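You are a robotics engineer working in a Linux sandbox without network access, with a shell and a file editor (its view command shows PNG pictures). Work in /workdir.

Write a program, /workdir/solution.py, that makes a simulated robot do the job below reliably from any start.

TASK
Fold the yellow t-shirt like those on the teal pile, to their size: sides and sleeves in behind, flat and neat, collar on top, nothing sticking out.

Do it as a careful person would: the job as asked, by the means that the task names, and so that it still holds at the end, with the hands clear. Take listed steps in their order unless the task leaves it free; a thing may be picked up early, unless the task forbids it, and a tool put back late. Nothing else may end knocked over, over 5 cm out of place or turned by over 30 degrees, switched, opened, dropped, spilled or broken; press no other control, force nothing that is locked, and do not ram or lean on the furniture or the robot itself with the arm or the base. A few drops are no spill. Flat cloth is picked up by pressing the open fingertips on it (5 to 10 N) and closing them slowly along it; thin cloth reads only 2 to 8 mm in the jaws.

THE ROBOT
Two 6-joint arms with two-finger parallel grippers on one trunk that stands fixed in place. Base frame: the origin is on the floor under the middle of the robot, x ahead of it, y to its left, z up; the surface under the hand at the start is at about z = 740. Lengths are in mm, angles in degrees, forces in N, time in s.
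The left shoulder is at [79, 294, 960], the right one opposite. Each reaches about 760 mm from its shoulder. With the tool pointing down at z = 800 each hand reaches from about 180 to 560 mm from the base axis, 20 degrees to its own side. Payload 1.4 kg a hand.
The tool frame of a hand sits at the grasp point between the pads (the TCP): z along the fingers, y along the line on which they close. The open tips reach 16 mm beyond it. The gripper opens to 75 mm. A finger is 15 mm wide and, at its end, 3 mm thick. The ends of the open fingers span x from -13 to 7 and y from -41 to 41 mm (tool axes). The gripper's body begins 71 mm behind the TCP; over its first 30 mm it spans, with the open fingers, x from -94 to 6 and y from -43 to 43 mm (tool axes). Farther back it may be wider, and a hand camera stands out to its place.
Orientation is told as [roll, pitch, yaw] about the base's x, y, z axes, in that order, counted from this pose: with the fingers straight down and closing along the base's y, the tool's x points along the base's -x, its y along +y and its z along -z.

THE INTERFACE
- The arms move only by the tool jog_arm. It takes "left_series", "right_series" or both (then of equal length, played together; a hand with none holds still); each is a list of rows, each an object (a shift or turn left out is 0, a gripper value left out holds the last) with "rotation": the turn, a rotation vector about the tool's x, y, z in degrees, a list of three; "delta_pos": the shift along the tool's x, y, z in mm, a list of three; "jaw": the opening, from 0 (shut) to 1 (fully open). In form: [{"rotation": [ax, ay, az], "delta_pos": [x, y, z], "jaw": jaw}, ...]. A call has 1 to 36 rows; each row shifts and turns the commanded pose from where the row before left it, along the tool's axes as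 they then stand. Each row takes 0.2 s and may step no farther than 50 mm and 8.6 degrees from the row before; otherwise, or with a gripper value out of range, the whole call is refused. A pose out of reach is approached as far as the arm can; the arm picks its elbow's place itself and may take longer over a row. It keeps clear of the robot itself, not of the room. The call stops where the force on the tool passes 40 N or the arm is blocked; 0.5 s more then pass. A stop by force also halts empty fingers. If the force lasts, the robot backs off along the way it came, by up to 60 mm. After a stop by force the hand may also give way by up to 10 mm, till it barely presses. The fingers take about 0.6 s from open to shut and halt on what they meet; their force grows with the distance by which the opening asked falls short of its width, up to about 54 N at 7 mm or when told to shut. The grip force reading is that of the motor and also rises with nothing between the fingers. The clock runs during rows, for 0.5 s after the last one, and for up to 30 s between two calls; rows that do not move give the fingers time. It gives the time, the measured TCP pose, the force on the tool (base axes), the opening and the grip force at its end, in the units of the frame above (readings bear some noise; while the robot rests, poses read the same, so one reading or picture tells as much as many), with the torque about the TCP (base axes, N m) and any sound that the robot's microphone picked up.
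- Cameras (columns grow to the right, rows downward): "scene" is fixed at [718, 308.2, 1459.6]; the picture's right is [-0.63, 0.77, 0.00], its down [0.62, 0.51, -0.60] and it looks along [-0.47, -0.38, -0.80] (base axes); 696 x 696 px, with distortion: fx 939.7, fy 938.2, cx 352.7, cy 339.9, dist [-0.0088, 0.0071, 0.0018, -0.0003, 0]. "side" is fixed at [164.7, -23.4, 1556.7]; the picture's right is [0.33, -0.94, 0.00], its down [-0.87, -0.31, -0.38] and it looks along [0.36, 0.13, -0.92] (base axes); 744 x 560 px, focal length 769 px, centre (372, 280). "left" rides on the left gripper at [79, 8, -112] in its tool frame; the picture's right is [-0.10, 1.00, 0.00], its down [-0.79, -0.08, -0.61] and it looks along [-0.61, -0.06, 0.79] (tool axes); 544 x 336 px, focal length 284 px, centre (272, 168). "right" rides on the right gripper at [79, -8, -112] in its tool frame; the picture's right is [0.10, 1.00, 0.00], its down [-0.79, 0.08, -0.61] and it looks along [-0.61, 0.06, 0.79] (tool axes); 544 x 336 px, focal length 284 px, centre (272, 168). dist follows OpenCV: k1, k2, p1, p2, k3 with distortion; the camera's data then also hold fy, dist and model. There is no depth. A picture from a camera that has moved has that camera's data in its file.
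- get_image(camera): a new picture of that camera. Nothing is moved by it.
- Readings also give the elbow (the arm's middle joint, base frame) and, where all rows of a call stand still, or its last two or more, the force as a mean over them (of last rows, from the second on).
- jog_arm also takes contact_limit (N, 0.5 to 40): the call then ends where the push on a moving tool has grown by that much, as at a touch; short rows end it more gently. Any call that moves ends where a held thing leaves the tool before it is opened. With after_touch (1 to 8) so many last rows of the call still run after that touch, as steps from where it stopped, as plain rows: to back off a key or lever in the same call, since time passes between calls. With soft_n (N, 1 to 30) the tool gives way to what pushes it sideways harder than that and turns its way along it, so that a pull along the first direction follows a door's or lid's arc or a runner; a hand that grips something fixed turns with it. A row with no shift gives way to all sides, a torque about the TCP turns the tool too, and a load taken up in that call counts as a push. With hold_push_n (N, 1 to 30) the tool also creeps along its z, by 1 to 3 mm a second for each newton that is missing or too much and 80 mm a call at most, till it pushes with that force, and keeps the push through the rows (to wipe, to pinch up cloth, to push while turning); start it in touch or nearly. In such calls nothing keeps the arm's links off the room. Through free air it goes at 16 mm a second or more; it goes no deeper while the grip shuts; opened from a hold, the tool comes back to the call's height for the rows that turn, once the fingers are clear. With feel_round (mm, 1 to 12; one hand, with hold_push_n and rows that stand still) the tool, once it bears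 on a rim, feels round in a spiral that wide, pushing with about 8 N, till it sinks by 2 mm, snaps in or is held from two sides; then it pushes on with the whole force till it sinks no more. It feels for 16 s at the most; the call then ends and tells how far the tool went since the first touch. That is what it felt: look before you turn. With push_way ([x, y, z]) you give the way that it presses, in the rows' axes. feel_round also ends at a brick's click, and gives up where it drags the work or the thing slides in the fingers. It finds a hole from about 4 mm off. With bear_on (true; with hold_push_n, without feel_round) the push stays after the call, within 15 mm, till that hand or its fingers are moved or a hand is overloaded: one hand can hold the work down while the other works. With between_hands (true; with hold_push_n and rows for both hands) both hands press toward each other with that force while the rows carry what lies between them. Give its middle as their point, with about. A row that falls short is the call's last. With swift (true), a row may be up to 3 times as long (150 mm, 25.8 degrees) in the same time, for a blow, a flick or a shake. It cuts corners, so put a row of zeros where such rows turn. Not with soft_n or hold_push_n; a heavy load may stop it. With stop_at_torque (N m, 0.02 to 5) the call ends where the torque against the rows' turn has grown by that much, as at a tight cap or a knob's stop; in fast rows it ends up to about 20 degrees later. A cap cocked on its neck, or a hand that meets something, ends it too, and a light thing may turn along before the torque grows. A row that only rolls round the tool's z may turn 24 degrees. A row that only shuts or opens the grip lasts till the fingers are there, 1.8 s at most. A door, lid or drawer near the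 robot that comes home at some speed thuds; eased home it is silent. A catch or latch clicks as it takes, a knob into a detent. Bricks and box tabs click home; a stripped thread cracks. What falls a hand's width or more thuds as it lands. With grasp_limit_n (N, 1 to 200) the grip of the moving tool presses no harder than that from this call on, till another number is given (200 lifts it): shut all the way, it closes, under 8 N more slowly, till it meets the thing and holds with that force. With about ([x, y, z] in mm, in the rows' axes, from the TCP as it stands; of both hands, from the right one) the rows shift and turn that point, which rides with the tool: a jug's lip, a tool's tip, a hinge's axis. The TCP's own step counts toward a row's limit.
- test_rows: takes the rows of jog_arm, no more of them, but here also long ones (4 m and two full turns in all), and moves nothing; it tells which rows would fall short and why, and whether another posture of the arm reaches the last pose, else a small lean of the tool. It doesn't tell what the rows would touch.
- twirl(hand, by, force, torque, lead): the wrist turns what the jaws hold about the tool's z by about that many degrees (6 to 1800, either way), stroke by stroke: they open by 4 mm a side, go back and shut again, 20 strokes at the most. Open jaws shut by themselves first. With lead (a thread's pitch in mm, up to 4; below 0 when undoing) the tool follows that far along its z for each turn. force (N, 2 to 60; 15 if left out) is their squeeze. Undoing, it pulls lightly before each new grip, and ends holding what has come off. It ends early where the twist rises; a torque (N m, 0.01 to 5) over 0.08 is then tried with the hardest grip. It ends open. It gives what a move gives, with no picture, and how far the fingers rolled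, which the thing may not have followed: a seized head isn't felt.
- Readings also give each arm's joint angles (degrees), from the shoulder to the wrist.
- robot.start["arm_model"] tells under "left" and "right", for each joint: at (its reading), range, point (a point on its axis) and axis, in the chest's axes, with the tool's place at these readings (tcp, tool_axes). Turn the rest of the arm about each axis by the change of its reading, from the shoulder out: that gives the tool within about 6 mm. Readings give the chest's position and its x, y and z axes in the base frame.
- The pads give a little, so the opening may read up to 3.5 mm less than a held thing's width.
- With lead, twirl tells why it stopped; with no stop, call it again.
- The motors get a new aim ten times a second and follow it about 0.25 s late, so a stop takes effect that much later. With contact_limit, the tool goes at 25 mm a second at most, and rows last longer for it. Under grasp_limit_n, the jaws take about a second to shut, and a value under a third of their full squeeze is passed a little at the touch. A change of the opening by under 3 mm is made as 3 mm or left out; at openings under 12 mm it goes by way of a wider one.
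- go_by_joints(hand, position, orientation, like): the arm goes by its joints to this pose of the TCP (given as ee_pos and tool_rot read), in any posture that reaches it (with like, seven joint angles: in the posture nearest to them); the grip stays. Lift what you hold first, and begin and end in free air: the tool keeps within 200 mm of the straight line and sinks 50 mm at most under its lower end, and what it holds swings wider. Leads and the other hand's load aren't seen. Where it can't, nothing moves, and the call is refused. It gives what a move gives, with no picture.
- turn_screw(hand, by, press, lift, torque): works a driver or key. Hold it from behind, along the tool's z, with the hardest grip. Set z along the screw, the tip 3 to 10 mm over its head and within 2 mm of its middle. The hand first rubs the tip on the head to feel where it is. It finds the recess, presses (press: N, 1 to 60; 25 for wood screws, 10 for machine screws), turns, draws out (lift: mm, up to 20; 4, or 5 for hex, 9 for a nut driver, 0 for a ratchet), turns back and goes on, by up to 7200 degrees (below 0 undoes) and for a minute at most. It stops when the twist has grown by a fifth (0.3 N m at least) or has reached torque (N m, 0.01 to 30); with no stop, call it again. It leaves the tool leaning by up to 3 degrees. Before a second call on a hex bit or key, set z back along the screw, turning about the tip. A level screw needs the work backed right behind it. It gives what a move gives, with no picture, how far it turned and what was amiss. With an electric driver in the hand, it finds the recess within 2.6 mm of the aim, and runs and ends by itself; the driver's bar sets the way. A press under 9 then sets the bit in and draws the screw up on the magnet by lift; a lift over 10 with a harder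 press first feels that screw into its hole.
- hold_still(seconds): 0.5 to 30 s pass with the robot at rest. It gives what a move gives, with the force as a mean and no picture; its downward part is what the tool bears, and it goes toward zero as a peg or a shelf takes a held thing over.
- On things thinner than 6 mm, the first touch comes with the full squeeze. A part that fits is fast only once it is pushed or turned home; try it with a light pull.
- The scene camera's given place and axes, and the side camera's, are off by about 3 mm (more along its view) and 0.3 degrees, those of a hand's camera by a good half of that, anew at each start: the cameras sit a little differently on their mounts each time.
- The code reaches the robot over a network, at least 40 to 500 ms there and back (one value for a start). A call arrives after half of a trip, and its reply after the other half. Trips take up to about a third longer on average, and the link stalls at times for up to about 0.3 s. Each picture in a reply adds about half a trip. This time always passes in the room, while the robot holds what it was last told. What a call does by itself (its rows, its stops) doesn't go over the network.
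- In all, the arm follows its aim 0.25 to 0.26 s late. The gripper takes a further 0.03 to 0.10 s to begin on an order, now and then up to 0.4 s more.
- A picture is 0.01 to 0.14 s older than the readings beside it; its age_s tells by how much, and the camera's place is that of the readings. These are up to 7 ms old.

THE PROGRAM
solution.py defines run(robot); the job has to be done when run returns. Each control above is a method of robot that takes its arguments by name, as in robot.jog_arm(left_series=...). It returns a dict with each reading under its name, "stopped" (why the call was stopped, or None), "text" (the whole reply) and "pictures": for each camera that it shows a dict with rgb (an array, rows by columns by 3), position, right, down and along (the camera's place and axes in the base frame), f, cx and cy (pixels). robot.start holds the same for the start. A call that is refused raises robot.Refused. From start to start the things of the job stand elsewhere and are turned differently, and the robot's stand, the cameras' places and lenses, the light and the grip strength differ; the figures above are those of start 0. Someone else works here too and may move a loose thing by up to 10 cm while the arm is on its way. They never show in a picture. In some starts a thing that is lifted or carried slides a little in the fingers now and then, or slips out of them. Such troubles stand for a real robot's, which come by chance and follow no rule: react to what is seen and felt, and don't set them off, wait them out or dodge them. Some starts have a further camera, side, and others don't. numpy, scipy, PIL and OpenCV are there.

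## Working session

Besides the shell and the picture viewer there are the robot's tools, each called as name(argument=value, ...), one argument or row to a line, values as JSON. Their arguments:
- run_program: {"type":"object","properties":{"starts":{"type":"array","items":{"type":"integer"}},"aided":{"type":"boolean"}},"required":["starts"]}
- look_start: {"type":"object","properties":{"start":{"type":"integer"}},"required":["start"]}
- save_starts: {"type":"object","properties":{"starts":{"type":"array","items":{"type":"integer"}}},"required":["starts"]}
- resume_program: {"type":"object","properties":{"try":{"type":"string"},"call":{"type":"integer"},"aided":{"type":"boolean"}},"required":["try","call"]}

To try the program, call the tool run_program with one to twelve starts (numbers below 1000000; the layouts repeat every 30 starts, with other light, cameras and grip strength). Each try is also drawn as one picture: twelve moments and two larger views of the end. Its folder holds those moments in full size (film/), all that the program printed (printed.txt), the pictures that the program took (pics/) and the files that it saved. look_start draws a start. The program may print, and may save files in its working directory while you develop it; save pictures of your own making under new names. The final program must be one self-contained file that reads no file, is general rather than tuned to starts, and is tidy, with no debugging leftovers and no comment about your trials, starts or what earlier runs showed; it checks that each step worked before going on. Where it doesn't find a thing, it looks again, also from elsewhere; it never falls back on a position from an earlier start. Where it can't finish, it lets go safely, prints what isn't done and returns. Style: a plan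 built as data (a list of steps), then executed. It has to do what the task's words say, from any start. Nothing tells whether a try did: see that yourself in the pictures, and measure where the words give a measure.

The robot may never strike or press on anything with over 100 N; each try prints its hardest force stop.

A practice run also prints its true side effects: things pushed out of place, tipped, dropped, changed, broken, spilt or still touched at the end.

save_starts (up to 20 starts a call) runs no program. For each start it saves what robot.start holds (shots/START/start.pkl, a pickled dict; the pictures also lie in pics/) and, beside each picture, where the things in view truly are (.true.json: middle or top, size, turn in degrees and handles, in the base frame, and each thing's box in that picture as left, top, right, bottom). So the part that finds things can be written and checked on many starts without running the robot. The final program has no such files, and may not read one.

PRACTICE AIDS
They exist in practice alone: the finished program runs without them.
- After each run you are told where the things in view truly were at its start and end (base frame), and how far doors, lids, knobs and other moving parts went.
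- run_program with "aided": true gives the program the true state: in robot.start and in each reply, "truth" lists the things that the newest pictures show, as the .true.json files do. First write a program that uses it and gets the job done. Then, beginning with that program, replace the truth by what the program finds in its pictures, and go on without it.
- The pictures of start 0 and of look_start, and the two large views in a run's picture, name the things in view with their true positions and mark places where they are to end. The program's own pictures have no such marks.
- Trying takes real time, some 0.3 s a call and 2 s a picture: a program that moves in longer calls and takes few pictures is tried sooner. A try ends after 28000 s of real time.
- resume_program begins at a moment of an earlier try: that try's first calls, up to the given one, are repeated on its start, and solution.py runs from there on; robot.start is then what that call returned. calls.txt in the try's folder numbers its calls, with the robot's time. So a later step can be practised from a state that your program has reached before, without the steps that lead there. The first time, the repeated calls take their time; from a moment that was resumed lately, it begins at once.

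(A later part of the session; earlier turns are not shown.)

View /workdir/view/z.png

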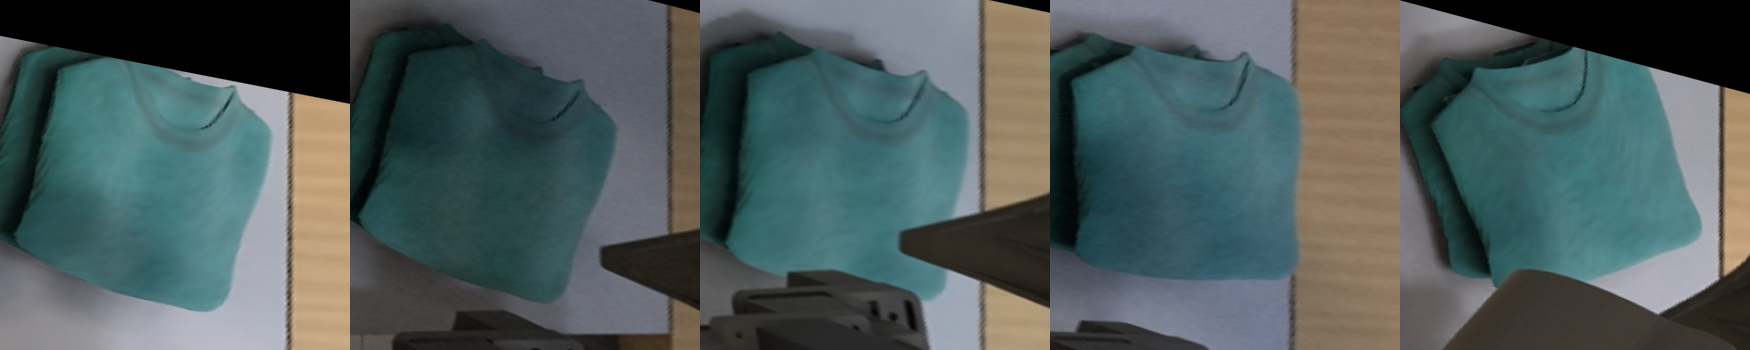

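```bash
cd /workdir && ls && cat main.py
```

```text
dev.py
e1.py
e2.py
e3.py
e4.py
e5.py
e6.py
e7.py
e8.py
e9.py
fitk.py
geo.py
kin.py
lay.py
lib0.py
lib1.py
lib2.py
main.py
mk.py
montage.py
ms.py
pics
reach.py
runs
shots
sm.py
solution.py
start0
tmpl.py
tv.py
view
vw.py
"""Fold the yellow t-shirt like the teal ones: both sides in, then the collar end over.

The shirt lies on its face. On it, s runs from the hem to the collar and t to the left
of its middle line. Hand positions are those of the fingertips. Lengths are in mm.
"""
import re
from collections import namedtuple
from contextlib import suppress
from functools import partial

import cv2
import numpy as np
from scipy.spatial.transform import Rotation

TABLE = 740.0
X, Y, UP = np.eye(3)
TIP = np.array([0.0, 0.0, 16.0])
SIGN = {"left": 1, "right": -1}
OTHER = {"left": "right", "right": "left"}
HANDS = tuple(SIGN)

# Half the shirt's pattern (s, t): hem corner, armpit, cuff, shoulder, collar.
PATTERN = np.array([(0, 0), (0, 150), (229, 151), (215, 186), (295, 237), (352, 142),
                    (383, 70), (397, 50), (386, 28), (382, 0)], float)
CUFF = PATTERN[3:5]
LENGTH = PATTERN[:, 0].max()
WIDTH = 178.0

K = dict(A=0.7, sh=20, gap=7, gaph=7, ins=32, insh=33, keep=1.0, F=7, T=98, Th=96, pw=1.0, top=0.7, zs=22, zh=16,
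         roll=35, ds=0, tilt1=16, y1=45, t1=32, r1=0, ins2=36, gap2=7, tin=0, F2=7, over=24, pw2=1.5,
         top2=0.9, z2=30, y2=120, t2=30, r2=10, spread=8, carry=0.5, offn=25, offz=8, op=22, H=260, y0=3,
         offn2=22, offz2=12, offa=135)


class Trouble(Exception):
    """A step did not go as planned."""


class Slipped(Trouble):
    """The cloth left the fingers."""


# ---------------------------------------------------------------- geometry

def heading(degrees):
    return np.array([np.cos(np.radians(degrees)), np.sin(np.radians(degrees)), 0.0])


def from_rpy(roll, pitch, yaw):
    turn = Rotation.from_euler("xyz", [roll, pitch, yaw], degrees=True)
    return turn.as_matrix() @ np.diag([-1.0, 1.0, -1.0])


def attitude(yaw, tilt=0.0, roll=0.0):
    """Tool axes with the fingers pointing down, tilted forward and rolled to their left."""
    turn = Rotation.from_euler("ZXY", [yaw, roll, -tilt], degrees=True)
    return turn.as_matrix() @ from_rpy(0, 0, 0)


def turn_between(a, b):
    return Rotation.from_matrix(a.T @ b).as_rotvec(degrees=True)


class Frame:
    """Where the shirt lies: the middle of its hem and the heading of its collar."""

    def __init__(self, origin, angle):
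        self.origin = np.array([origin[0], origin[1], TABLE])
        self.angle = float(angle)
        self.u, self.v = heading(angle), heading(angle + 90)

    def at(self, s, t, height=0.0):
        return self.origin + np.multiply.outer(s, self.u) + np.multiply.outer(t, self.v) + height * UP

    def local(self, point):
        return (point - self.origin) @ self.u, (point - self.origin) @ self.v

    def toward(self, other, part):
        return Frame(self.origin + (other.origin - self.origin) * part,
                     self.angle + (other.angle - self.angle) * part)


class Grid:
    """A raster over a frame, with rows along s and columns along t."""

    def __init__(self, s_from, s_to, half_width, cell):
        self.cell = cell
        self.s, self.t = np.meshgrid(np.arange(s_from, s_to + 0.1, cell),
                                     np.arange(-half_width, half_width + 0.1, cell), indexing="ij")

    def fill(self, polygon):
        cells = (polygon[:, ::-1] - (self.t[0, 0], self.s[0, 0])) / self.cell
        mask = np.zeros(self.s.shape, np.uint8)
        return cv2.fillPoly(mask, [np.round(cells * 16).astype(np.int32)], 1, shift=4) > 0


def outline(folded):
    """The shirt's outline (s, t) with the named folds made."""
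    halves = {}
    for side, sign in SIGN.items():
        half = PATTERN
        if side in folded:
            shoulder = np.interp(WIDTH / 2, PATTERN[6:4:-1, 1], PATTERN[6:4:-1, 0])
            half = np.vstack([(0, 0), (0, WIDTH / 2), (shoulder, WIDTH / 2), PATTERN[6:]])
        halves[side] = half * (1, sign)
    points = np.vstack([halves["left"], halves["right"][::-1]])
    if "collar" in folded:
        points[:, 0] = np.maximum(points[:, 0], LENGTH / 2) - LENGTH / 2
    return points


# ---------------------------------------------------------------- arms

class Arm:
    """Kinematics and springiness of one arm."""
    JOINTS = [0, 1, 3, 4, 5, 6]
    STIFFNESS = np.array([70.0, 65.0, 70.0, 14.0, 10.0, 10.0])  # N m per radian

    def __init__(self, model, chest):
        self.home, self.limits, self.axes, points = (
            np.array(model[key], float)[self.JOINTS] for key in ("at", "range", "axis", "point"))
        self.points = points + chest
        self.tool = np.array(model["tool_axes"]).T
        self.tip = np.array(model["tcp"]) + chest + self.tool @ TIP

    def forward(self, angles):
        """Fingertip, tool axes, Jacobian and joint places at these joint angles."""
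        turn, shift, axes, points = np.eye(3), np.zeros(3), [], []
        steps = Rotation.from_rotvec(self.axes * (angles - self.home)[:, None], degrees=True).as_matrix()
        for axis, point, step in zip(self.axes, self.points, steps):
            axes.append(turn @ axis)
            points.append(turn @ point + shift)
            shift, turn = shift + turn @ (point - step @ point), turn @ step
        tip = turn @ self.tip + shift
        return tip, turn @ self.tool, np.hstack([np.cross(axes, tip - points), axes]).T, np.array(points)

    def inverse(self, tip, tool):
        angles, weight = self.home, np.repeat([1.0, 200.0], 3)
        for _ in range(60):
            at, axes, jacobian, _ = self.forward(angles)
            error = np.r_[tip - at, Rotation.from_matrix(tool @ axes.T).as_rotvec()] * weight
            if np.linalg.norm(error) < 0.1:
                break
            j = jacobian * weight[:, None]
            step = np.degrees(j.T @ np.linalg.solve(j @ j.T + 25 * np.eye(6), error))
            angles = np.clip(angles + step * min(1, 20 / np.abs(step).max()), *self.limits.T)
        return angles

    def reaching(self, tip, yaw, tilt):
        """Tool axes for this fingertip place, tilted more if the elbow would be too straight."""
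        while tilt < 45 and self.inverse(tip, attitude(yaw, tilt))[2] < 40:
            tilt += 2
        return attitude(yaw, tilt)

    def pressing(self, tip, tool, force):
        """The pose to command so that the soft arm presses straight down at this pose."""
        angles = self.inverse(tip, tool)
        at, axes, jacobian, _ = self.forward(angles)
        sunk, sunk_axes, _, _ = self.forward(angles - np.degrees(jacobian[2] * force / 1000 / self.STIFFNESS))
        return tip + sunk - at, sunk_axes @ axes.T @ tool


Pose = namedtuple("Pose", "tip tool jaw", defaults=[None, None])


class Hands:
    """Moves both hands through poses in the base frame."""

    def __init__(self, robot):
        self.robot, self.reading = robot, robot.start
        chest = np.array(robot.start["chest position"])
        self.arm = {h: Arm(robot.start["arm_model"][h], chest) for h in HANDS}
        self.aim = {h: self.measured(h) for h in HANDS}
        self.parked = False

    def measured(self, hand):
        tool = from_rpy(*self.reading[hand + "_tool_rot"])
        return Pose(np.array(self.reading[hand + "_ee_pos"]) + tool @ TIP, tool)

    def holds(self, hand):
        return 0.8 < self.reading[hand + "_gripper_width"] < 12

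    def subdivide(self, ways, step):
        """The hands' ways from their present aims on, cut into equally many steps of one row each."""
        steps = {h: [self.aim[h]] for h in ways}
        for poses in zip(*ways.values()):
            legs = {h: (steps[h][-1], pose.tip - steps[h][-1].tip,
                        np.zeros(3) if pose.tool is None else turn_between(steps[h][-1].tool, pose.tool), pose.jaw)
                    for h, pose in zip(ways, poses)}
            count = 1 + int(max(max(np.linalg.norm(shift) / step, np.linalg.norm(turn) / 8.3)
                                for _, shift, turn, _ in legs.values()))
            for h, (start, shift, turn, jaw) in legs.items():
                steps[h] += [Pose(start.tip + shift * part, start.tool @ Rotation.from_rotvec(turn * part, degrees=True).as_matrix(), jaw)
                             for part in np.arange(1, count + 1) / count]
        return {h: way[1:] for h, way in steps.items()}

    def row(self, hand, pose):
        """The row of jog_arm that takes a hand's aim on to this pose."""
        old, self.aim[hand] = self.aim[hand], Pose(pose.tip, pose.tool)
        travel = pose.tip - old.tip - (pose.tool - old.tool) @ TIP
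        row = {"delta_pos": (old.tool.T @ travel).tolist(), "rotation": turn_between(old.tool, pose.tool).tolist()}
        return row if pose.jaw is None else dict(row, jaw=float(pose.jaw) / 75)

    def follow(self, ways, step=44):
        """Run the hands through lists of poses, passing over a few that they cannot reach."""
        self.parked, skips = False, 0
        while all(ways.values()):
            ways = self.subdivide(ways, step)
            self.reading = self.robot.jog_arm(**{h + "_series": [self.row(h, pose) for pose in way[:36]] for h, way in ways.items()})
            done, stopped = 36, self.reading["stopped"]
            short = re.search(r"out of reach.*?row (\d+)|stopped in row (\d+).*?other arm", self.reading["text"])
            if stopped or short:
                self.aim.update({h: self.measured(h) for h in ways})
                if not short:
                    raise (Slipped if "left the tool" in stopped else Trouble)(stopped)
                done, skips = int(short[1] or short[2]), skips + 1
                if skips > 5 or all(len(way) <= done for way in ways.values()):
                    if max(np.linalg.norm(way[-1].tip - self.aim[h].tip) for h, way in ways.items()) > 30:
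                        raise Trouble("a hand could not reach its place")
                    return
            ways = {h: way[done:] for h, way in ways.items()}

    def move(self, poses, step=44):
        self.follow({h: [pose] for h, pose in poses.items()}, step)

    def park(self):
        """Lift the hands and take them out to the sides, clear of the table and the cameras' view."""
        rest = {h: Pose(np.array([270.0, SIGN[h] * 480, 930]), attitude(SIGN[h] * 30)) for h in HANDS}
        for _ in range(4):
            if self.parked:
                return
            try:
                self.follow({h: [Pose(self.aim[h].tip + (UP + 0.4 * SIGN[h] * Y) * max(0, TABLE + 100 - self.aim[h].tip[2])), rest[h]]
                             for h in HANDS})
            except Trouble:
                continue
            astray = [h for h in HANDS if np.linalg.norm(self.measured(h).tip - rest[h].tip) > 9
                      or np.linalg.norm(turn_between(self.measured(h).tool, rest[h].tool)) > 2]
            self.aim.update({h: self.measured(h) for h in astray})
            self.parked = not astray

    def touch(self, poses):
        """Set the fingertips lightly on the table at these poses; returns where they came to rest."""
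        self.move({h: Pose(np.r_[pose.tip[:2], TABLE - 2 + lean(pose.tool) / 4], pose.tool)
                   for h, pose in poses.items()}, step=12)
        return {h: Pose(self.measured(h).tip - 2 * UP, pose.tool) for h, pose in poses.items()}

    def pressing(self, hand, pose, force):
        return Pose(*self.arm[hand].pressing(pose.tip, pose.tool, force), pose.jaw)

    def links(self):
        """Capsules (end, end, radius) that enclose the arms."""
        for h in HANDS:
            angles = np.array(self.reading[h + "_joint angles"])[Arm.JOINTS]
            tip, tool, _, joints = self.arm[h].forward(angles)
            chain = list(joints) + [tip - 100 * tool[:, 2]]
            yield from ((a, b, 65) for a, b in zip(chain, chain[1:]))
            yield chain[-1], tip, 45
            yield tip + tool @ (-10, -70, -100), tip + tool @ (-10, 70, -100), 45
            yield tip + tool @ (110, 0, -130), tip + tool @ (-70, 0, -100), 50


def lean(tool):
    return np.degrees(np.arccos(np.clip(-tool[2, 2], -1, 1)))


# ---------------------------------------------------------------- seeing

class View:
    """One picture as evidence for each cloth: 1 where it shows, -1 where not, 0 where hidden."""

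    def __init__(self, picture):
        self.picture = picture
        red, green, blue = np.moveaxis(cv2.GaussianBlur(picture["rgb"].astype(np.float32), (0, 0), 0.7), -1, 0)
        total = red + green + blue + 25
        self.maps = {"yellow": np.clip(((np.minimum(red, 1.35 * green) - blue) / total - 0.22) / 0.08, -1, 1),
                     "teal": np.clip(((np.minimum(green, 1.35 * blue) - red) / total - 0.08) / 0.03, -1, 1)}
        self.hidden = np.zeros(total.shape, np.uint8)

    def project(self, points):
        p = self.picture
        x, y, depth = ((points - p["position"]) @ np.array(p[axis]) for axis in ("right", "down", "along"))
        x, y = np.clip([x, y] / np.maximum(depth, 1.0), -2, 2)
        k1, k2, p1, p2, k3 = p["dist"] if p.get("dist") is not None else np.zeros(5)
        r2 = x * x + y * y
        k = 1 + r2 * (k1 + r2 * (k2 + r2 * k3))
        x, y = x * k + 2 * p1 * x * y + p2 * (r2 + 2 * x * x), y * k + p1 * (r2 + 2 * y * y) + 2 * p2 * x * y
        return np.stack([p["f"] * x + p["cx"], p.get("fy", p["f"]) * y + p["cy"]], -1).astype(np.float32), depth

    def hide_links(self, links):
        for a, b, radius in links:
            pixels, depths = self.project(np.linspace(a, b, 12))
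            for pixel, depth in zip(pixels, depths):
                if depth > radius:
                    cv2.circle(self.hidden, pixel.astype(int).tolist(), int(self.picture["f"] * radius / depth), 1, -1)
        self.hidden[self.maps["yellow"] > 0.9] = 0
        return self

    def hide_fingers(self, pose, opening):
        for sign in (1, -1):
            corners = [(x, sign * (opening / 2 + y), z) for x, y, z in (
                (9, -2, 2), (9, 5, 2), (-15, -2, 2), (-15, 5, 2), (9, -2, -75), (9, 34, -75), (-50, -2, -75), (-50, 34, -75))]
            pixels, _ = self.project(pose.tip + np.array(corners) @ pose.tool.T)
            cv2.fillConvexPoly(self.hidden, cv2.convexHull(pixels.astype(np.int32)), 1)
        return self

    def sample(self, colour, points):
        pixels, _ = self.project(points)
        hidden = cv2.remap(self.hidden, pixels, None, cv2.INTER_NEAREST, borderValue=1)
        return cv2.remap(self.maps[colour], pixels, None, cv2.INTER_LINEAR, borderMode=cv2.BORDER_REPLICATE) * (1 - hidden)


def evidence(views, colour, points):
    """What the first of the views that sees each point tells about it."""
    told = np.zeros(points.shape[:-1], np.float32)
    for view in views:
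        told = np.where(told == 0, view.sample(colour, points), told)
    return told


def best_match(views, points, template, blur):
    """Score and shift (rows, columns) at which a mask best explains the yellow at these points."""
< truncated lines 356-374 >
...lded):
    return 15.0 if "collar" in folded else 3.0 + 2.0 * len(folded)


class Shirt:
    """The shirt as last seen: its frame, the folds that it shows and its true shape."""
    GRID = Grid(-70, 460, 300, 1.0)
    STAGES = [(), ("left",), ("right",), ("left", "right"), ("left", "right", "collar")]

    def __init__(self, views, stages):
        fits = [(*fit_outline(views, folded, Frame((270, 0), 180 * ("collar" in folded)), 6.0, 300, np.arange(-45, 46, 5)), folded)
                for folded in stages]
        _, rough, self.folded = max(fits, key=lambda fit: fit[0])
        _, rough = fit_outline(views, self.folded, rough, 2.0, 16, np.arange(-4, 5))
        _, self.frame = fit_outline(views, self.folded, rough, 1.0, 3, np.arange(-2, 3) / 3)
        grid = self.GRID
        told = evidence(views, "yellow", self.frame.at(grid.s, grid.t, thickness(self.folded)))
        expected = grid.fill(outline(self.folded))
        shape = cv2.morphologyEx(np.uint8(np.where(told == 0, expected, told > 0)), cv2.MORPH_OPEN, np.ones((3, 3)))
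        _, parts = cv2.connectedComponents(shape)
        self.shape = parts == np.bincount(parts[expected])[1:].argmax() + 1 if shape[expected].any() else shape > 0
        self.seen = np.mean(told[expected] != 0)
        self.likeness = np.sum(self.shape & expected) / np.sum(self.shape | expected)

    def edge(self, side, s):
        """How far the cloth reaches to one side at this distance from the hem."""
        row = int(s - self.GRID.s[0, 0])
        return np.max(SIGN[side] * self.GRID.t[row][self.shape[row]], initial=0)

    def farthest(self, along, across):
        """The point (s, t) of the cloth that lies farthest in a direction."""
        s, t = self.GRID.s[self.shape], self.GRID.t[self.shape]
        far = np.argsort(s * along + t * across)[-20:]
        return s[far].mean(), t[far].mean()

    def covers(self, points):
        s, t = self.frame.local(points)
        cells = np.stack([t - self.GRID.t[0, 0], s - self.GRID.s[0, 0]], -1).astype(np.float32)
        return cv2.remap(self.shape.astype(np.float32), cells, None, cv2.INTER_LINEAR)


class Job:
    """The robot and what it knows."""
    ROOM = Grid(100, 900, 700, 4.0)

    def __init__(self, robot):
        self.robot, self.hands = robot, Hands(robot)
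        self.cameras = [name for name in ("side", "scene") if name in robot.start["pictures"]]
        self.shirt = self.pile_distance = None

    def view(self, camera):
        return View(self.robot.get_image(camera=camera)["pictures"][camera])

    def look(self):
        self.hands.park()
        views = [self.view(name).hide_links(self.hands.links()) for name in self.cameras]
        self.shirt = Shirt(views, Shirt.STAGES)
        teal = evidence(views, "teal", Frame((0, 0), 0).at(self.ROOM.s, self.ROOM.t, 25)) > 0
        teal = cv2.morphologyEx(np.uint8(teal), cv2.MORPH_OPEN, np.ones((5, 5)))
        self.pile_distance = np.minimum(cv2.distanceTransform(1 - teal, cv2.DIST_L2, 5), 250) * self.ROOM.cell

    def room_to_pile(self, points):
        cells = (points[..., :2] - (self.ROOM.s[0, 0], self.ROOM.t[0, 0])) / self.ROOM.cell
        rows, columns = np.moveaxis(np.clip(cells.astype(int), 0, np.array(self.ROOM.s.shape) - 1), -1, 0)
        return self.pile_distance[rows, columns]

    def true_offset(self, hand, height, reach=24):
        """How far the fingertips truly are from where they read, by the cloth's edge in the hand's camera.

        height is that of the fingertips over the table.
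        """
        pose = self.hands.measured(hand)
        view = self.view(hand).hide_fingers(pose, self.hands.reading[hand + "_gripper_width"])
        here = Frame(pose.tip, 0)
        near, wide = Grid(-45, 45, 45, 1.0), Grid(-45 - reach, 45 + reach, 45 + reach, 1.0)
        told = view.sample("yellow", here.at(near.s, near.t, pose.tip[2] - TABLE - height + thickness(self.shirt.folded) / 2))
        weight = np.exp(-(near.s ** 2 + near.t ** 2) / (2 * 25.0 ** 2)).astype(np.float32)
        known = cv2.GaussianBlur(2 * self.shirt.covers(here.at(wide.s, wide.t)) - 1, (0, 0), 1.5)
        fit = cv2.matchTemplate(known, told * weight, cv2.TM_CCORR) / (np.sum(np.abs(told) * weight) + 1)
        shifts = Grid(-reach, reach, reach, 1.0)
        best = np.argmax(fit - 4e-5 * (shifts.s ** 2 + shifts.t ** 2))
        if fit.flat[best] < 0.7:
            raise Trouble("the shirt is not where it was seen")
        return np.array([shifts.s.flat[best], shifts.t.flat[best], 0.0])


# ---------------------------------------------------------------- handling cloth

Grasp = namedtuple("Grasp", "edge outward tool inset gap height", defaults=[0])


def pinch_middle(grasp):
    return grasp.edge + grasp.outward * (grasp.gap - grasp.inset) / 2


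def set_down(job, grasps):
    """Set the open fingertips astride the cloth's edge, guided by the hands' cameras.

    Returns the poses at which they rest, as read, and how far they truly are from there.
    """
    hands = job.hands
    hover = {h: Pose(pinch_middle(g) + UP * (17 + 0.4 * lean(g.tool) + g.height), g.tool, g.inset + g.gap) for h, g in grasps.items()}
    hands.follow({h: [pose._replace(tip=pose.tip + 25 * UP), pose] for h, pose in hover.items()})
    offset = {h: job.true_offset(h, hands.measured(h).tip[2] - TABLE - 4 - lean(g.tool) / 6) for h, g in grasps.items()}
    for attempt in range(3):
        aims = {h: Pose(np.r_[(hands.aim[h].tip + pinch_middle(g) - offset[h] - hands.measured(h).tip)[:2], hover[h].tip[2]], g.tool)
                for h, g in grasps.items()}
        hands.follow({h: [Pose(np.r_[hands.aim[h].tip[:2], aim.tip[2]]), aim] for h, aim in aims.items()})
        rest = hands.touch(aims)
        offset = {h: job.true_offset(h, 1 + lean(g.tool) / 9) for h, g in grasps.items()}
        miss = {h: (rest[h].tip + offset[h] - pinch_middle(g)) * (1, 1, 0) for h, g in grasps.items()}
        if all(abs(miss[h] @ g.outward) < 4.5 and np.linalg.norm(miss[h]) < 8 for h, g in grasps.items()):
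            break
    return rest, offset


def pinch(job, grasps, force):
    """Pinch up the cloth's edge with each hand: the inner fingertip holds, the outer one gathers.

    Returns the poses of the shut fingertips, as read, and how far they truly are from there.
    """
    hands, offsets = job.hands, {}
    hands.move({h: Pose(pinch_middle(g) + 125 * UP + 90 * SIGN[h] * Y, g.tool, g.inset + g.gap) for h, g in grasps.items()})
    empty = grasps
    for _ in range(3):
        rest, offset = set_down(job, empty)
        offsets.update(offset)
        ways = {}
        for h, g in empty.items():
            opening = g.inset + g.gap
            ways[h] = [hands.pressing(h, Pose(rest[h].tip - g.outward * K["keep"] * (opening - max(w, 5)) / 2, g.tool, w), force)
                       for w in np.r_[opening, np.linspace(opening, 0, 11), 0]]
        with suppress(Slipped):
            hands.follow(ways)
        hands.follow({h: [Pose(hands.measured(h).tip - UP, g.tool, 0)] * 2 for h, g in empty.items()})
        empty = {h: g._replace(inset=g.inset + 7) for h, g in grasps.items() if not hands.holds(h)}
        if not empty:
            return {h: Pose(hands.measured(h).tip, g.tool) for h, g in grasps.items()}, offsets
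        hands.follow({h: [Pose(hands.aim[h].tip + 8 * UP, jaw=20), Pose(hands.aim[h].tip + 30 * UP)] for h in empty})
    raise Trouble("the pinch missed the cloth")


def swing(tip, outward, radius, part, flatness, top):
    """A point of the low arch that takes a pinch over a fold line this far away."""
    cos, sin = np.cos(np.pi * part), np.sin(np.pi * part)
    scale = radius * (abs(cos) ** flatness + abs(sin) ** flatness) ** (-1 / flatness)
    return tip + outward * (scale * cos - radius) + UP * top * scale * sin


def lay_down(hands, ways_off):
    """Open the fingers and draw them out along the given ways, so that the tucks unroll."""
    hands.move({h: hands.aim[h]._replace(jaw=K["op"]) for h in ways_off})
    hands.follow({h: [Pose(hands.aim[h].tip + K["offn"] * way + K["offz"] * UP), Pose(hands.aim[h].tip + K["offn"] * way + 45 * UP)]
                  for h, way in ways_off.items()}, step=20)


def fold_side(job, side):
    """Turn one side in: the side's own hand takes the cuff, the other one the hem corner."""
    K.update(K.get(side, {}))
    hands, frame, sign, helper = job.hands, job.shirt.frame, SIGN[side], OTHER[side]
    outward = sign * frame.v
    cuff = CUFF[0] + K["A"] * (CUFF[1] - CUFF[0])
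    slant = sign * np.degrees(np.arctan2(*(CUFF[1] - CUFF[0])[::-1]))
    shut, offset = pinch(job, {
        side: Grasp(frame.at(cuff[0], sign * cuff[1]), heading(frame.angle + slant + sign * 90),
                    attitude(frame.angle + slant, 10), K["ins"], K["gap"]),
        helper: Grasp(frame.at(K["sh"], sign * PATTERN[1, 1]), outward, attitude(frame.angle), K["insh"], K["gaph"])}, K["F"])
    ways = {h: [] for h in HANDS}
    for part in np.arange(1, 13) / 12:
        for h, line, drop in ((side, K["T"], K["zs"]), (helper, K["Th"], K["zh"])):
            radius = sign * frame.local(shut[h].tip + offset[h])[1] - line
            tip = swing(shut[h].tip, outward, radius, part, K["pw"], K["top"])
            tip += part * (drop * UP + K["carry"] * offset[h] + (h == side) * K["ds"] * frame.u)
            ways[h].append(Pose(tip, hands.arm[h].reaching(tip, frame.angle + slant * np.cos(np.pi * part), 10 + K["tilt1"] * part) if h == side
                                else attitude(frame.angle, 0, sign * K["roll"] * part)))
    hands.follow(ways, step=30)
    lay_down(hands, {helper: -outward, side: heading(frame.angle - slant - sign * 90)})


def fold_collar(job):
    """Take both shoulders and lay them on the hem, which turns the front of the collar up."""
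    hands, shirt, frame = job.hands, job.shirt, job.shirt.frame
    grasps = {}
    for h, sign in SIGN.items():
        s, t = shirt.farthest(0.55, 0.83 * sign)
        grasps[h] = Grasp(frame.at(s, t - sign * K["tin"]), heading(frame.angle + sign * (90 - K["y1"])),
                          attitude(frame.angle - sign * K["y1"], K["t1"], -sign * K["r1"]), K["ins2"], K["gap2"])
    shut, offset = pinch(job, grasps, K["F2"])
    line = (shirt.farthest(1, 0)[0] - K["over"]) / 2
    ways = {h: [shut[h]] for h in HANDS}
    for part in np.arange(1, 17) / 16:
        eased = (1 - np.cos(np.pi * part)) / 2
        for h, sign in SIGN.items():
            radius = frame.local(shut[h].tip + offset[h])[0] - line
            tip = swing(shut[h].tip, frame.u, radius, part, K["pw2"], K["top2"])
            ways[h].append(Pose(tip + part * (K["z2"] * UP + K["carry"] * offset[h]) + eased * K["spread"] * sign * frame.v,
                                attitude(frame.angle - sign * (K["y1"] + (K["y2"] - K["y1"]) * eased),
                                         K["t1"] + (K["t2"] - K["t1"]) * eased, sign * (K["r2"] * eased - K["r1"] * (1 - eased)))))
    hands.follow(ways, step=30)
    if K.get("pics"): job.view("left"); job.view("right")
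    K.update(op=26, offn=K["offn2"], offz=K["offz2"])
    lay_down(hands, {h: heading(frame.angle + sign * K["offa"]) for h, sign in SIGN.items()})


def slide(job, goal):
    """Press on the shirt with both hands and slide it until its frame is the goal.

    Cloth that is pushed buckles, so each hand presses toward the end that leads on its side.
    """
    hands, frame = job.hands, job.shirt.frame
    spots = {}
    for h, sign in SIGN.items():
        t = sign * (62 if h in job.shirt.folded else 105)
        way = goal.at(205, t) - frame.at(205, t)
        spots[h] = min(205 + 100 * way @ frame.u / max(np.linalg.norm(way), 10), 560 - frame.origin[0]), t

    def poses(part, height):
        now = frame.toward(goal, part)
        return {h: Pose(now.at(*spots[h], height[h]), attitude(now.angle - sign * 45, 28), 36) for h, sign in SIGN.items()}

    above = poses(0, dict.fromkeys(HANDS, 45))
    hands.follow({h: [pose._replace(tip=pose.tip + 70 * UP + 60 * SIGN[h] * Y), pose] for h, pose in above.items()})
    height = {h: pose.tip[2] - TABLE for h, pose in hands.touch(above).items()}
    way = max(np.linalg.norm(goal.at(*spot) - frame.at(*spot)) for spot in spots.values())
    track = [poses(part, height) for part in np.r_[np.linspace(0, 1, int(way / 10) + 2), 1.05 + 8 / max(way, 10)]]
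    hands.follow({h: [hands.pressing(h, point[h], 4) for point in track] for h in HANDS}, step=15)
    hands.follow({h: [Pose(hands.measured(h).tip, track[-1][h].tool), Pose(hands.measured(h).tip + 30 * UP)] for h in HANDS}, step=15)


# ---------------------------------------------------------------- where to work

def work_place(job, fold):
    """Where the shirt has to lie for a fold: straight ahead of the robot, as far as the pile allows."""
    corners = outline(job.shirt.folded)
    rim = np.linspace(corners, np.roll(corners, 1, 0), 12).reshape(-1, 2)
    places = [Frame((K["H"], y - K["y0"] * SIGN.get(fold, 0)), 0) for y in sorted(range(-150, 151, 5), key=abs)]
    return max(places, key=lambda place: min(job.room_to_pile(place.at(*rim.T)).min(), 36))


def is_placed(job, fold):
    frame, goal = job.shirt.frame, work_place(job, fold)
    x, y, _ = frame.origin - goal.origin
    y *= SIGN.get(fold, 0.5 * np.sign(y))
    return fold in job.shirt.folded or (-10 - 20 * (fold == "collar") < x < 14 and -25 < y < 17 and abs(frame.angle) < 4)


def place(job, fold):
    slide(job, work_place(job, fold))


def is_folded(job, fold):
    return fold in job.shirt.folded


# ---------------------------------------------------------------- the plan

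Step = namedtuple("Step", "name act done")

PLAN = [
    Step("lay the shirt ready for its right side", partial(place, fold="right"), partial(is_placed, fold="right")),
    Step("fold the right side in", partial(fold_side, side="right"), partial(is_folded, fold="right")),
    Step("lay the shirt ready for its left side", partial(place, fold="left"), partial(is_placed, fold="left")),
    Step("fold the left side in", partial(fold_side, side="left"), partial(is_folded, fold="left")),
    Step("lay the shirt ready for the last fold", partial(place, fold="collar"), partial(is_placed, fold="collar")),
    Step("fold the collar end over", fold_collar, partial(is_folded, fold="collar")),
]
TRIES = 3


def let_go(hands):
    try:
        hands.move({h: hands.aim[h]._replace(jaw=30) for h in HANDS})
    except Trouble:
        pass
    hands.park()


def run(robot):
    job = Job(robot)
    job.look()
    for number, step in enumerate(PLAN):
        for _ in range(TRIES):
            if step.done(job):
                break
            try:
                step.act(job)
            except Trouble as trouble:
                print(f"{step.name}: {trouble}")
                let_go(job.hands)
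            job.look()
        if not step.done(job):
            print("Not done:", "; ".join(left.name for left in PLAN[number:]))
            return
```

```bash
cd /workdir && cat dev.py mk.py sm.py ms.py e9.py
```

```text
# ---- dev only
import time as _time, pickle as _pickle, sys as _sys, traceback as _tb
_LOG=open('log.txt','w'); VAR={}
def print(*a): _LOG.write(' '.join(map(str,a))+'\n'); _LOG.flush()
def _r(v,n=0): return np.round(np.asarray(v,float),n).tolist()
class _Proxy:
    def __init__(s,r): s.r=r; s.start=r.start; s.n=0; s.t0=_time.time(); s.Refused=r.Refused; s.job=None; s.rec=[]
    def jog_arm(s,**k):
        r=s.r.jog_arm(**k); s.n+=1; f=_sys._getframe(1)
        while f.f_code.co_name in('follow','move'): f=f.f_back
        for h in HANDS:
            if h+'_series' in k:
                tool=from_rpy(*r[h+'_tool_rot'])
                print(f"[{s.n} {_time.time()-s.t0:.0f}s t={r['time']:.1f}] {f.f_code.co_name}:{f.f_lineno} {h[0]} cmd={_r(s.job.hands.aim[h].tip)} tip={_r(r[h+'_ee_pos']+tool@TIP,1)} rot={_r(r[h+'_tool_rot'])} F={_r(r[h+'_wrist_force'])} w={r[h+'_gripper_width']} g={r[h+'_grip_force']}")
        for l in r['text'].split('\n'):
            if 'out of reach' in l or 'sound' in l or 'heard' in l: print('  !!',l)
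        if r['stopped']: print('  !!',r['stopped'])
        s.rec.append((s.n,f.f_code.co_name,{a:v for a,v in r.items() if a not in('pictures','truth','text')})); _pickle.dump(s.rec,open('rec.pkl','wb'))
        return r
    def get_image(s,camera):
        r=s.r.get_image(camera=camera); s.n+=1
        if camera=='side' and r.get('truth'):
            for t in r['truth']:
                if 'yellow' in t['name']: print(f"[{s.n}] TRUTH top",t['top_z'],'c',t['centre'],t['own_corners'],t['neck'])
        return r
    def __getattr__(s,a): return getattr(s.r,a)
def _wrap(owner,name,after):
    f=getattr(owner,name) if owner else globals()[name]
    def g(*a,**k):
        out=f(*a,**k); after(out,*a,**k); return out
    setattr(owner,name,g) if owner else globals().__setitem__(name,g)
def _looked(out,job,*a,**k):
    s=job.shirt; pts=np.argwhere(s.shape).astype('f'); st=(20,120,220,300,350) if 'collar' not in s.folded else (15,60,110,160)
    print(f'[{job.robot.n}] LOOK',s.folded,_r(s.frame.origin[:2]),round(s.frame.angle,1),'seen %.2f like %.3f'%(s.seen,s.likeness),'L',[int(s.edge('left',x)) for x in st],'R',[int(s.edge('right',x)) for x in st],'s',round(s.farthest(-1,0)[0]),round(s.farthest(1,0)[0]),'rect',_r(cv2.minAreaRect(pts)[1]))
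_wrap(Job,'look',_looked)
_wrap(Job,'__init__',lambda out,job,robot:setattr(robot,'job',job))
_wrap(Job,'true_offset',lambda out,job,hand,height,*a,**k:print(f'[{job.robot.n}] OFFSET',hand,round(height),_r(out[:2]),'tip',_r(job.hands.measured(hand).tip)))
_wrap(None,'slide',lambda out,job,goal:print('SLID to',_r(goal.origin[:2]),goal.angle))
def _pinched(out,job,g,*a,**k):
    print('PINCHED',[(h,job.hands.reading[h+'_gripper_width'],job.hands.reading[h+'_grip_force']) for h in g])
    if K.get('pics'):
        for h in g: job.view(h)
_wrap(None,'pinch',_pinched)
_run=run
_K0=dict(K)
def run(robot):
    K.update(VAR.get(round(float(robot.start['pictures']['scene']['position'][0]),1),{})); print('VAR',VAR.get(round(float(robot.start['pictures']['scene']['position'][0]),1)))
    try: _run(_Proxy(robot))
    except Exception: print(_tb.format_exc()); raise
import pickle,sys
def mk(files,V):
    d={round(float(pickle.load(open(f'/workdir/shots/{i}/start.pkl','rb'))['pictures']['scene']['position'][0]),1):v for i,v in V.items()}
    assert len(d)==len(V)
    open('/workdir/solution.py','w').write('\n'.join(open('/workdir/'+f).read() for f in files).replace('VAR={}','VAR=%r'%d))
import sys,glob,re
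for r in sorted(glob.glob('runs/'+sys.argv[1]+'*'),key=lambda r:int(re.search(r'start(\d+)',r)[1])):
    out=[]
    for l in open(r+'/log.txt'):
        l=l.strip()
        if l.startswith('VAR'): out.append(l[4:].replace("'","").replace(': ','='))
        elif 'LOOK' in l:
            m=re.search(r'LOOK \((.*?)\) (\[.*?\]) (\S+) seen (\S+) like (\S+) L (\[.*?\]) R (\[.*?\]) s (\S+) (\S+) rect (.*)',l)
            st=''.join(x.strip(" '")[:1] for x in m[1].split(','))
            out.append((f"\n    {st}:{m[2]}{m[3]} k{m[5]} L{m[6]} R{m[7]} {m[10]}" if len(st)>=int(sys.argv[2]) else f"{st}:{m[2]}{m[3]}").replace('.0,',',').replace('.0]',']').replace(', ',','))
        elif 'TRUTH' in l: top=l.split()[3]
        elif l.startswith('PINCHED'): out.append('P'+'/'.join(re.findall(r"', (\S+?),",l)))
        elif l.startswith('SLID'): out.append('slid')
        elif '!!' in l or 'TROUBLE' in l or 'Not done' in l or 'Error' in l or not l.startswith('['): out.append('<'+l.replace('; the commanded pose is now the measured one','')[:90]+'>')
        if 'LOOK' in l and 'top' in dir() and len(st)>=int(sys.argv[2]): out.append('top'+top[:-2])
    print(re.search(r'start(\d+)',r)[1],' '.join(out))
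import sys,glob,os,numpy as np,cv2
from vw import *
def tile(f,w,box,raw):
    p=load(f); n=os.path.basename(f)[:-4]
    if 'left' in n or 'right' in n: im=p['rgb'][0:250,147:397]
    elif any(r in n for r in raw): im=p['rgb']
    else: im=top(p,748,box[:2],box[2:],max(box[3]-box[2],box[1]-box[0])/w)
    sc=w/max(im.shape[:2]); im=cv2.resize(im,None,fx=sc,fy=sc,interpolation=cv2.INTER_AREA if sc<1 else cv2.INTER_CUBIC)
    c=np.zeros((w,w,3),np.uint8); im=im[:w,:w]; c[:im.shape[0],:im.shape[1]]=im
    cv2.putText(c,f.split('/')[1].split('start')[1]+' '+n,(5,18),0,0.55,(255,0,255),2); return c
if __name__=='__main__':
    import argparse
    a=argparse.ArgumentParser(); a.add_argument('runs'); a.add_argument('-s',nargs='*'); a.add_argument('-l',type=int,default=0); a.add_argument('-i',nargs='*',type=int); a.add_argument('-c',type=int,default=0); a.add_argument('-w',type=int,default=400); a.add_argument('-b',nargs=4,type=int,default=(190,730,-240,300)); a.add_argument('-r',nargs='*',default=())
    a=a.parse_args(); rows=[]
    for r in sorted(glob.glob('runs/'+a.runs+'*'),key=lambda r:(r.split('_')[0],int(''.join(c for c in r.split('start')[1].split('_')[0] if c.isdigit())))):
        fs=[f for f in sorted(glob.glob(r+'/pics/*.png')) if not os.path.basename(f).startswith('000') and (not a.s or any(s in os.path.basename(f) for s in a.s))]
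        if a.i: fs=[fs[i] for i in a.i if -len(fs)<=i<len(fs)]
        rows.append([tile(f,a.w,a.b,a.r) for f in fs[-a.l:]])
    if a.c:
        t=sum(rows,[]); rows=[t[i:i+a.c] for i in range(0,len(t),a.c)]
    n=max(map(len,rows))
    cv2.imwrite('view/z.png',np.vstack([np.hstack(r+[np.zeros((a.w,a.w,3),np.uint8)]*(n-len(r))) for r in rows])[:,:,::-1])
class _R2:
    def __init__(s,r):
        s.r=r; s.start=dict(r.start); s.start.setdefault('arm_model',_ARM); s.Refused=r.Refused
    def __getattr__(s,a): return getattr(s.r,a)
_run0=run
def run(robot): 
    try: _run(_Proxy(_R2(robot)))
    except Exception: print(_tb.format_exc()); raise
def profile(job,c):
    hands=job.hands
    P={h:Pose(c+SIGN[h]*Y*150+25*UP,attitude(-SIGN[h]*90,45),75) for h in ('left',)}
    hands.follow({h:[p._replace(tip=p.tip+60*UP+40*SIGN[h]*Y),p] for h,p in P.items()})
    job.view('left')
def _run(robot):
    job=Job(robot); job.cameras=['side']; job.look(); f=job.shirt.frame; hands=job.hands
    profile(job,f.at(95,0)); job.look()
    for spots in ([(14,62),(14,40)],[(60,45),(110,45)]):
        for s,t in spots:
            P={h:Pose(f.at(s,-SIGN[h]*t,60),attitude(-SIGN[h]*75,32),30) for h in HANDS}
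            hands.move(P)
            low={h:hands.pressing(h,Pose(p.tip-52*UP,p.tool),10) for h,p in P.items()}
            hands.move(low,step=12); hands.move(P,step=20)
        job.look()
    profile(job,f.at(95,0)); job.look()
```

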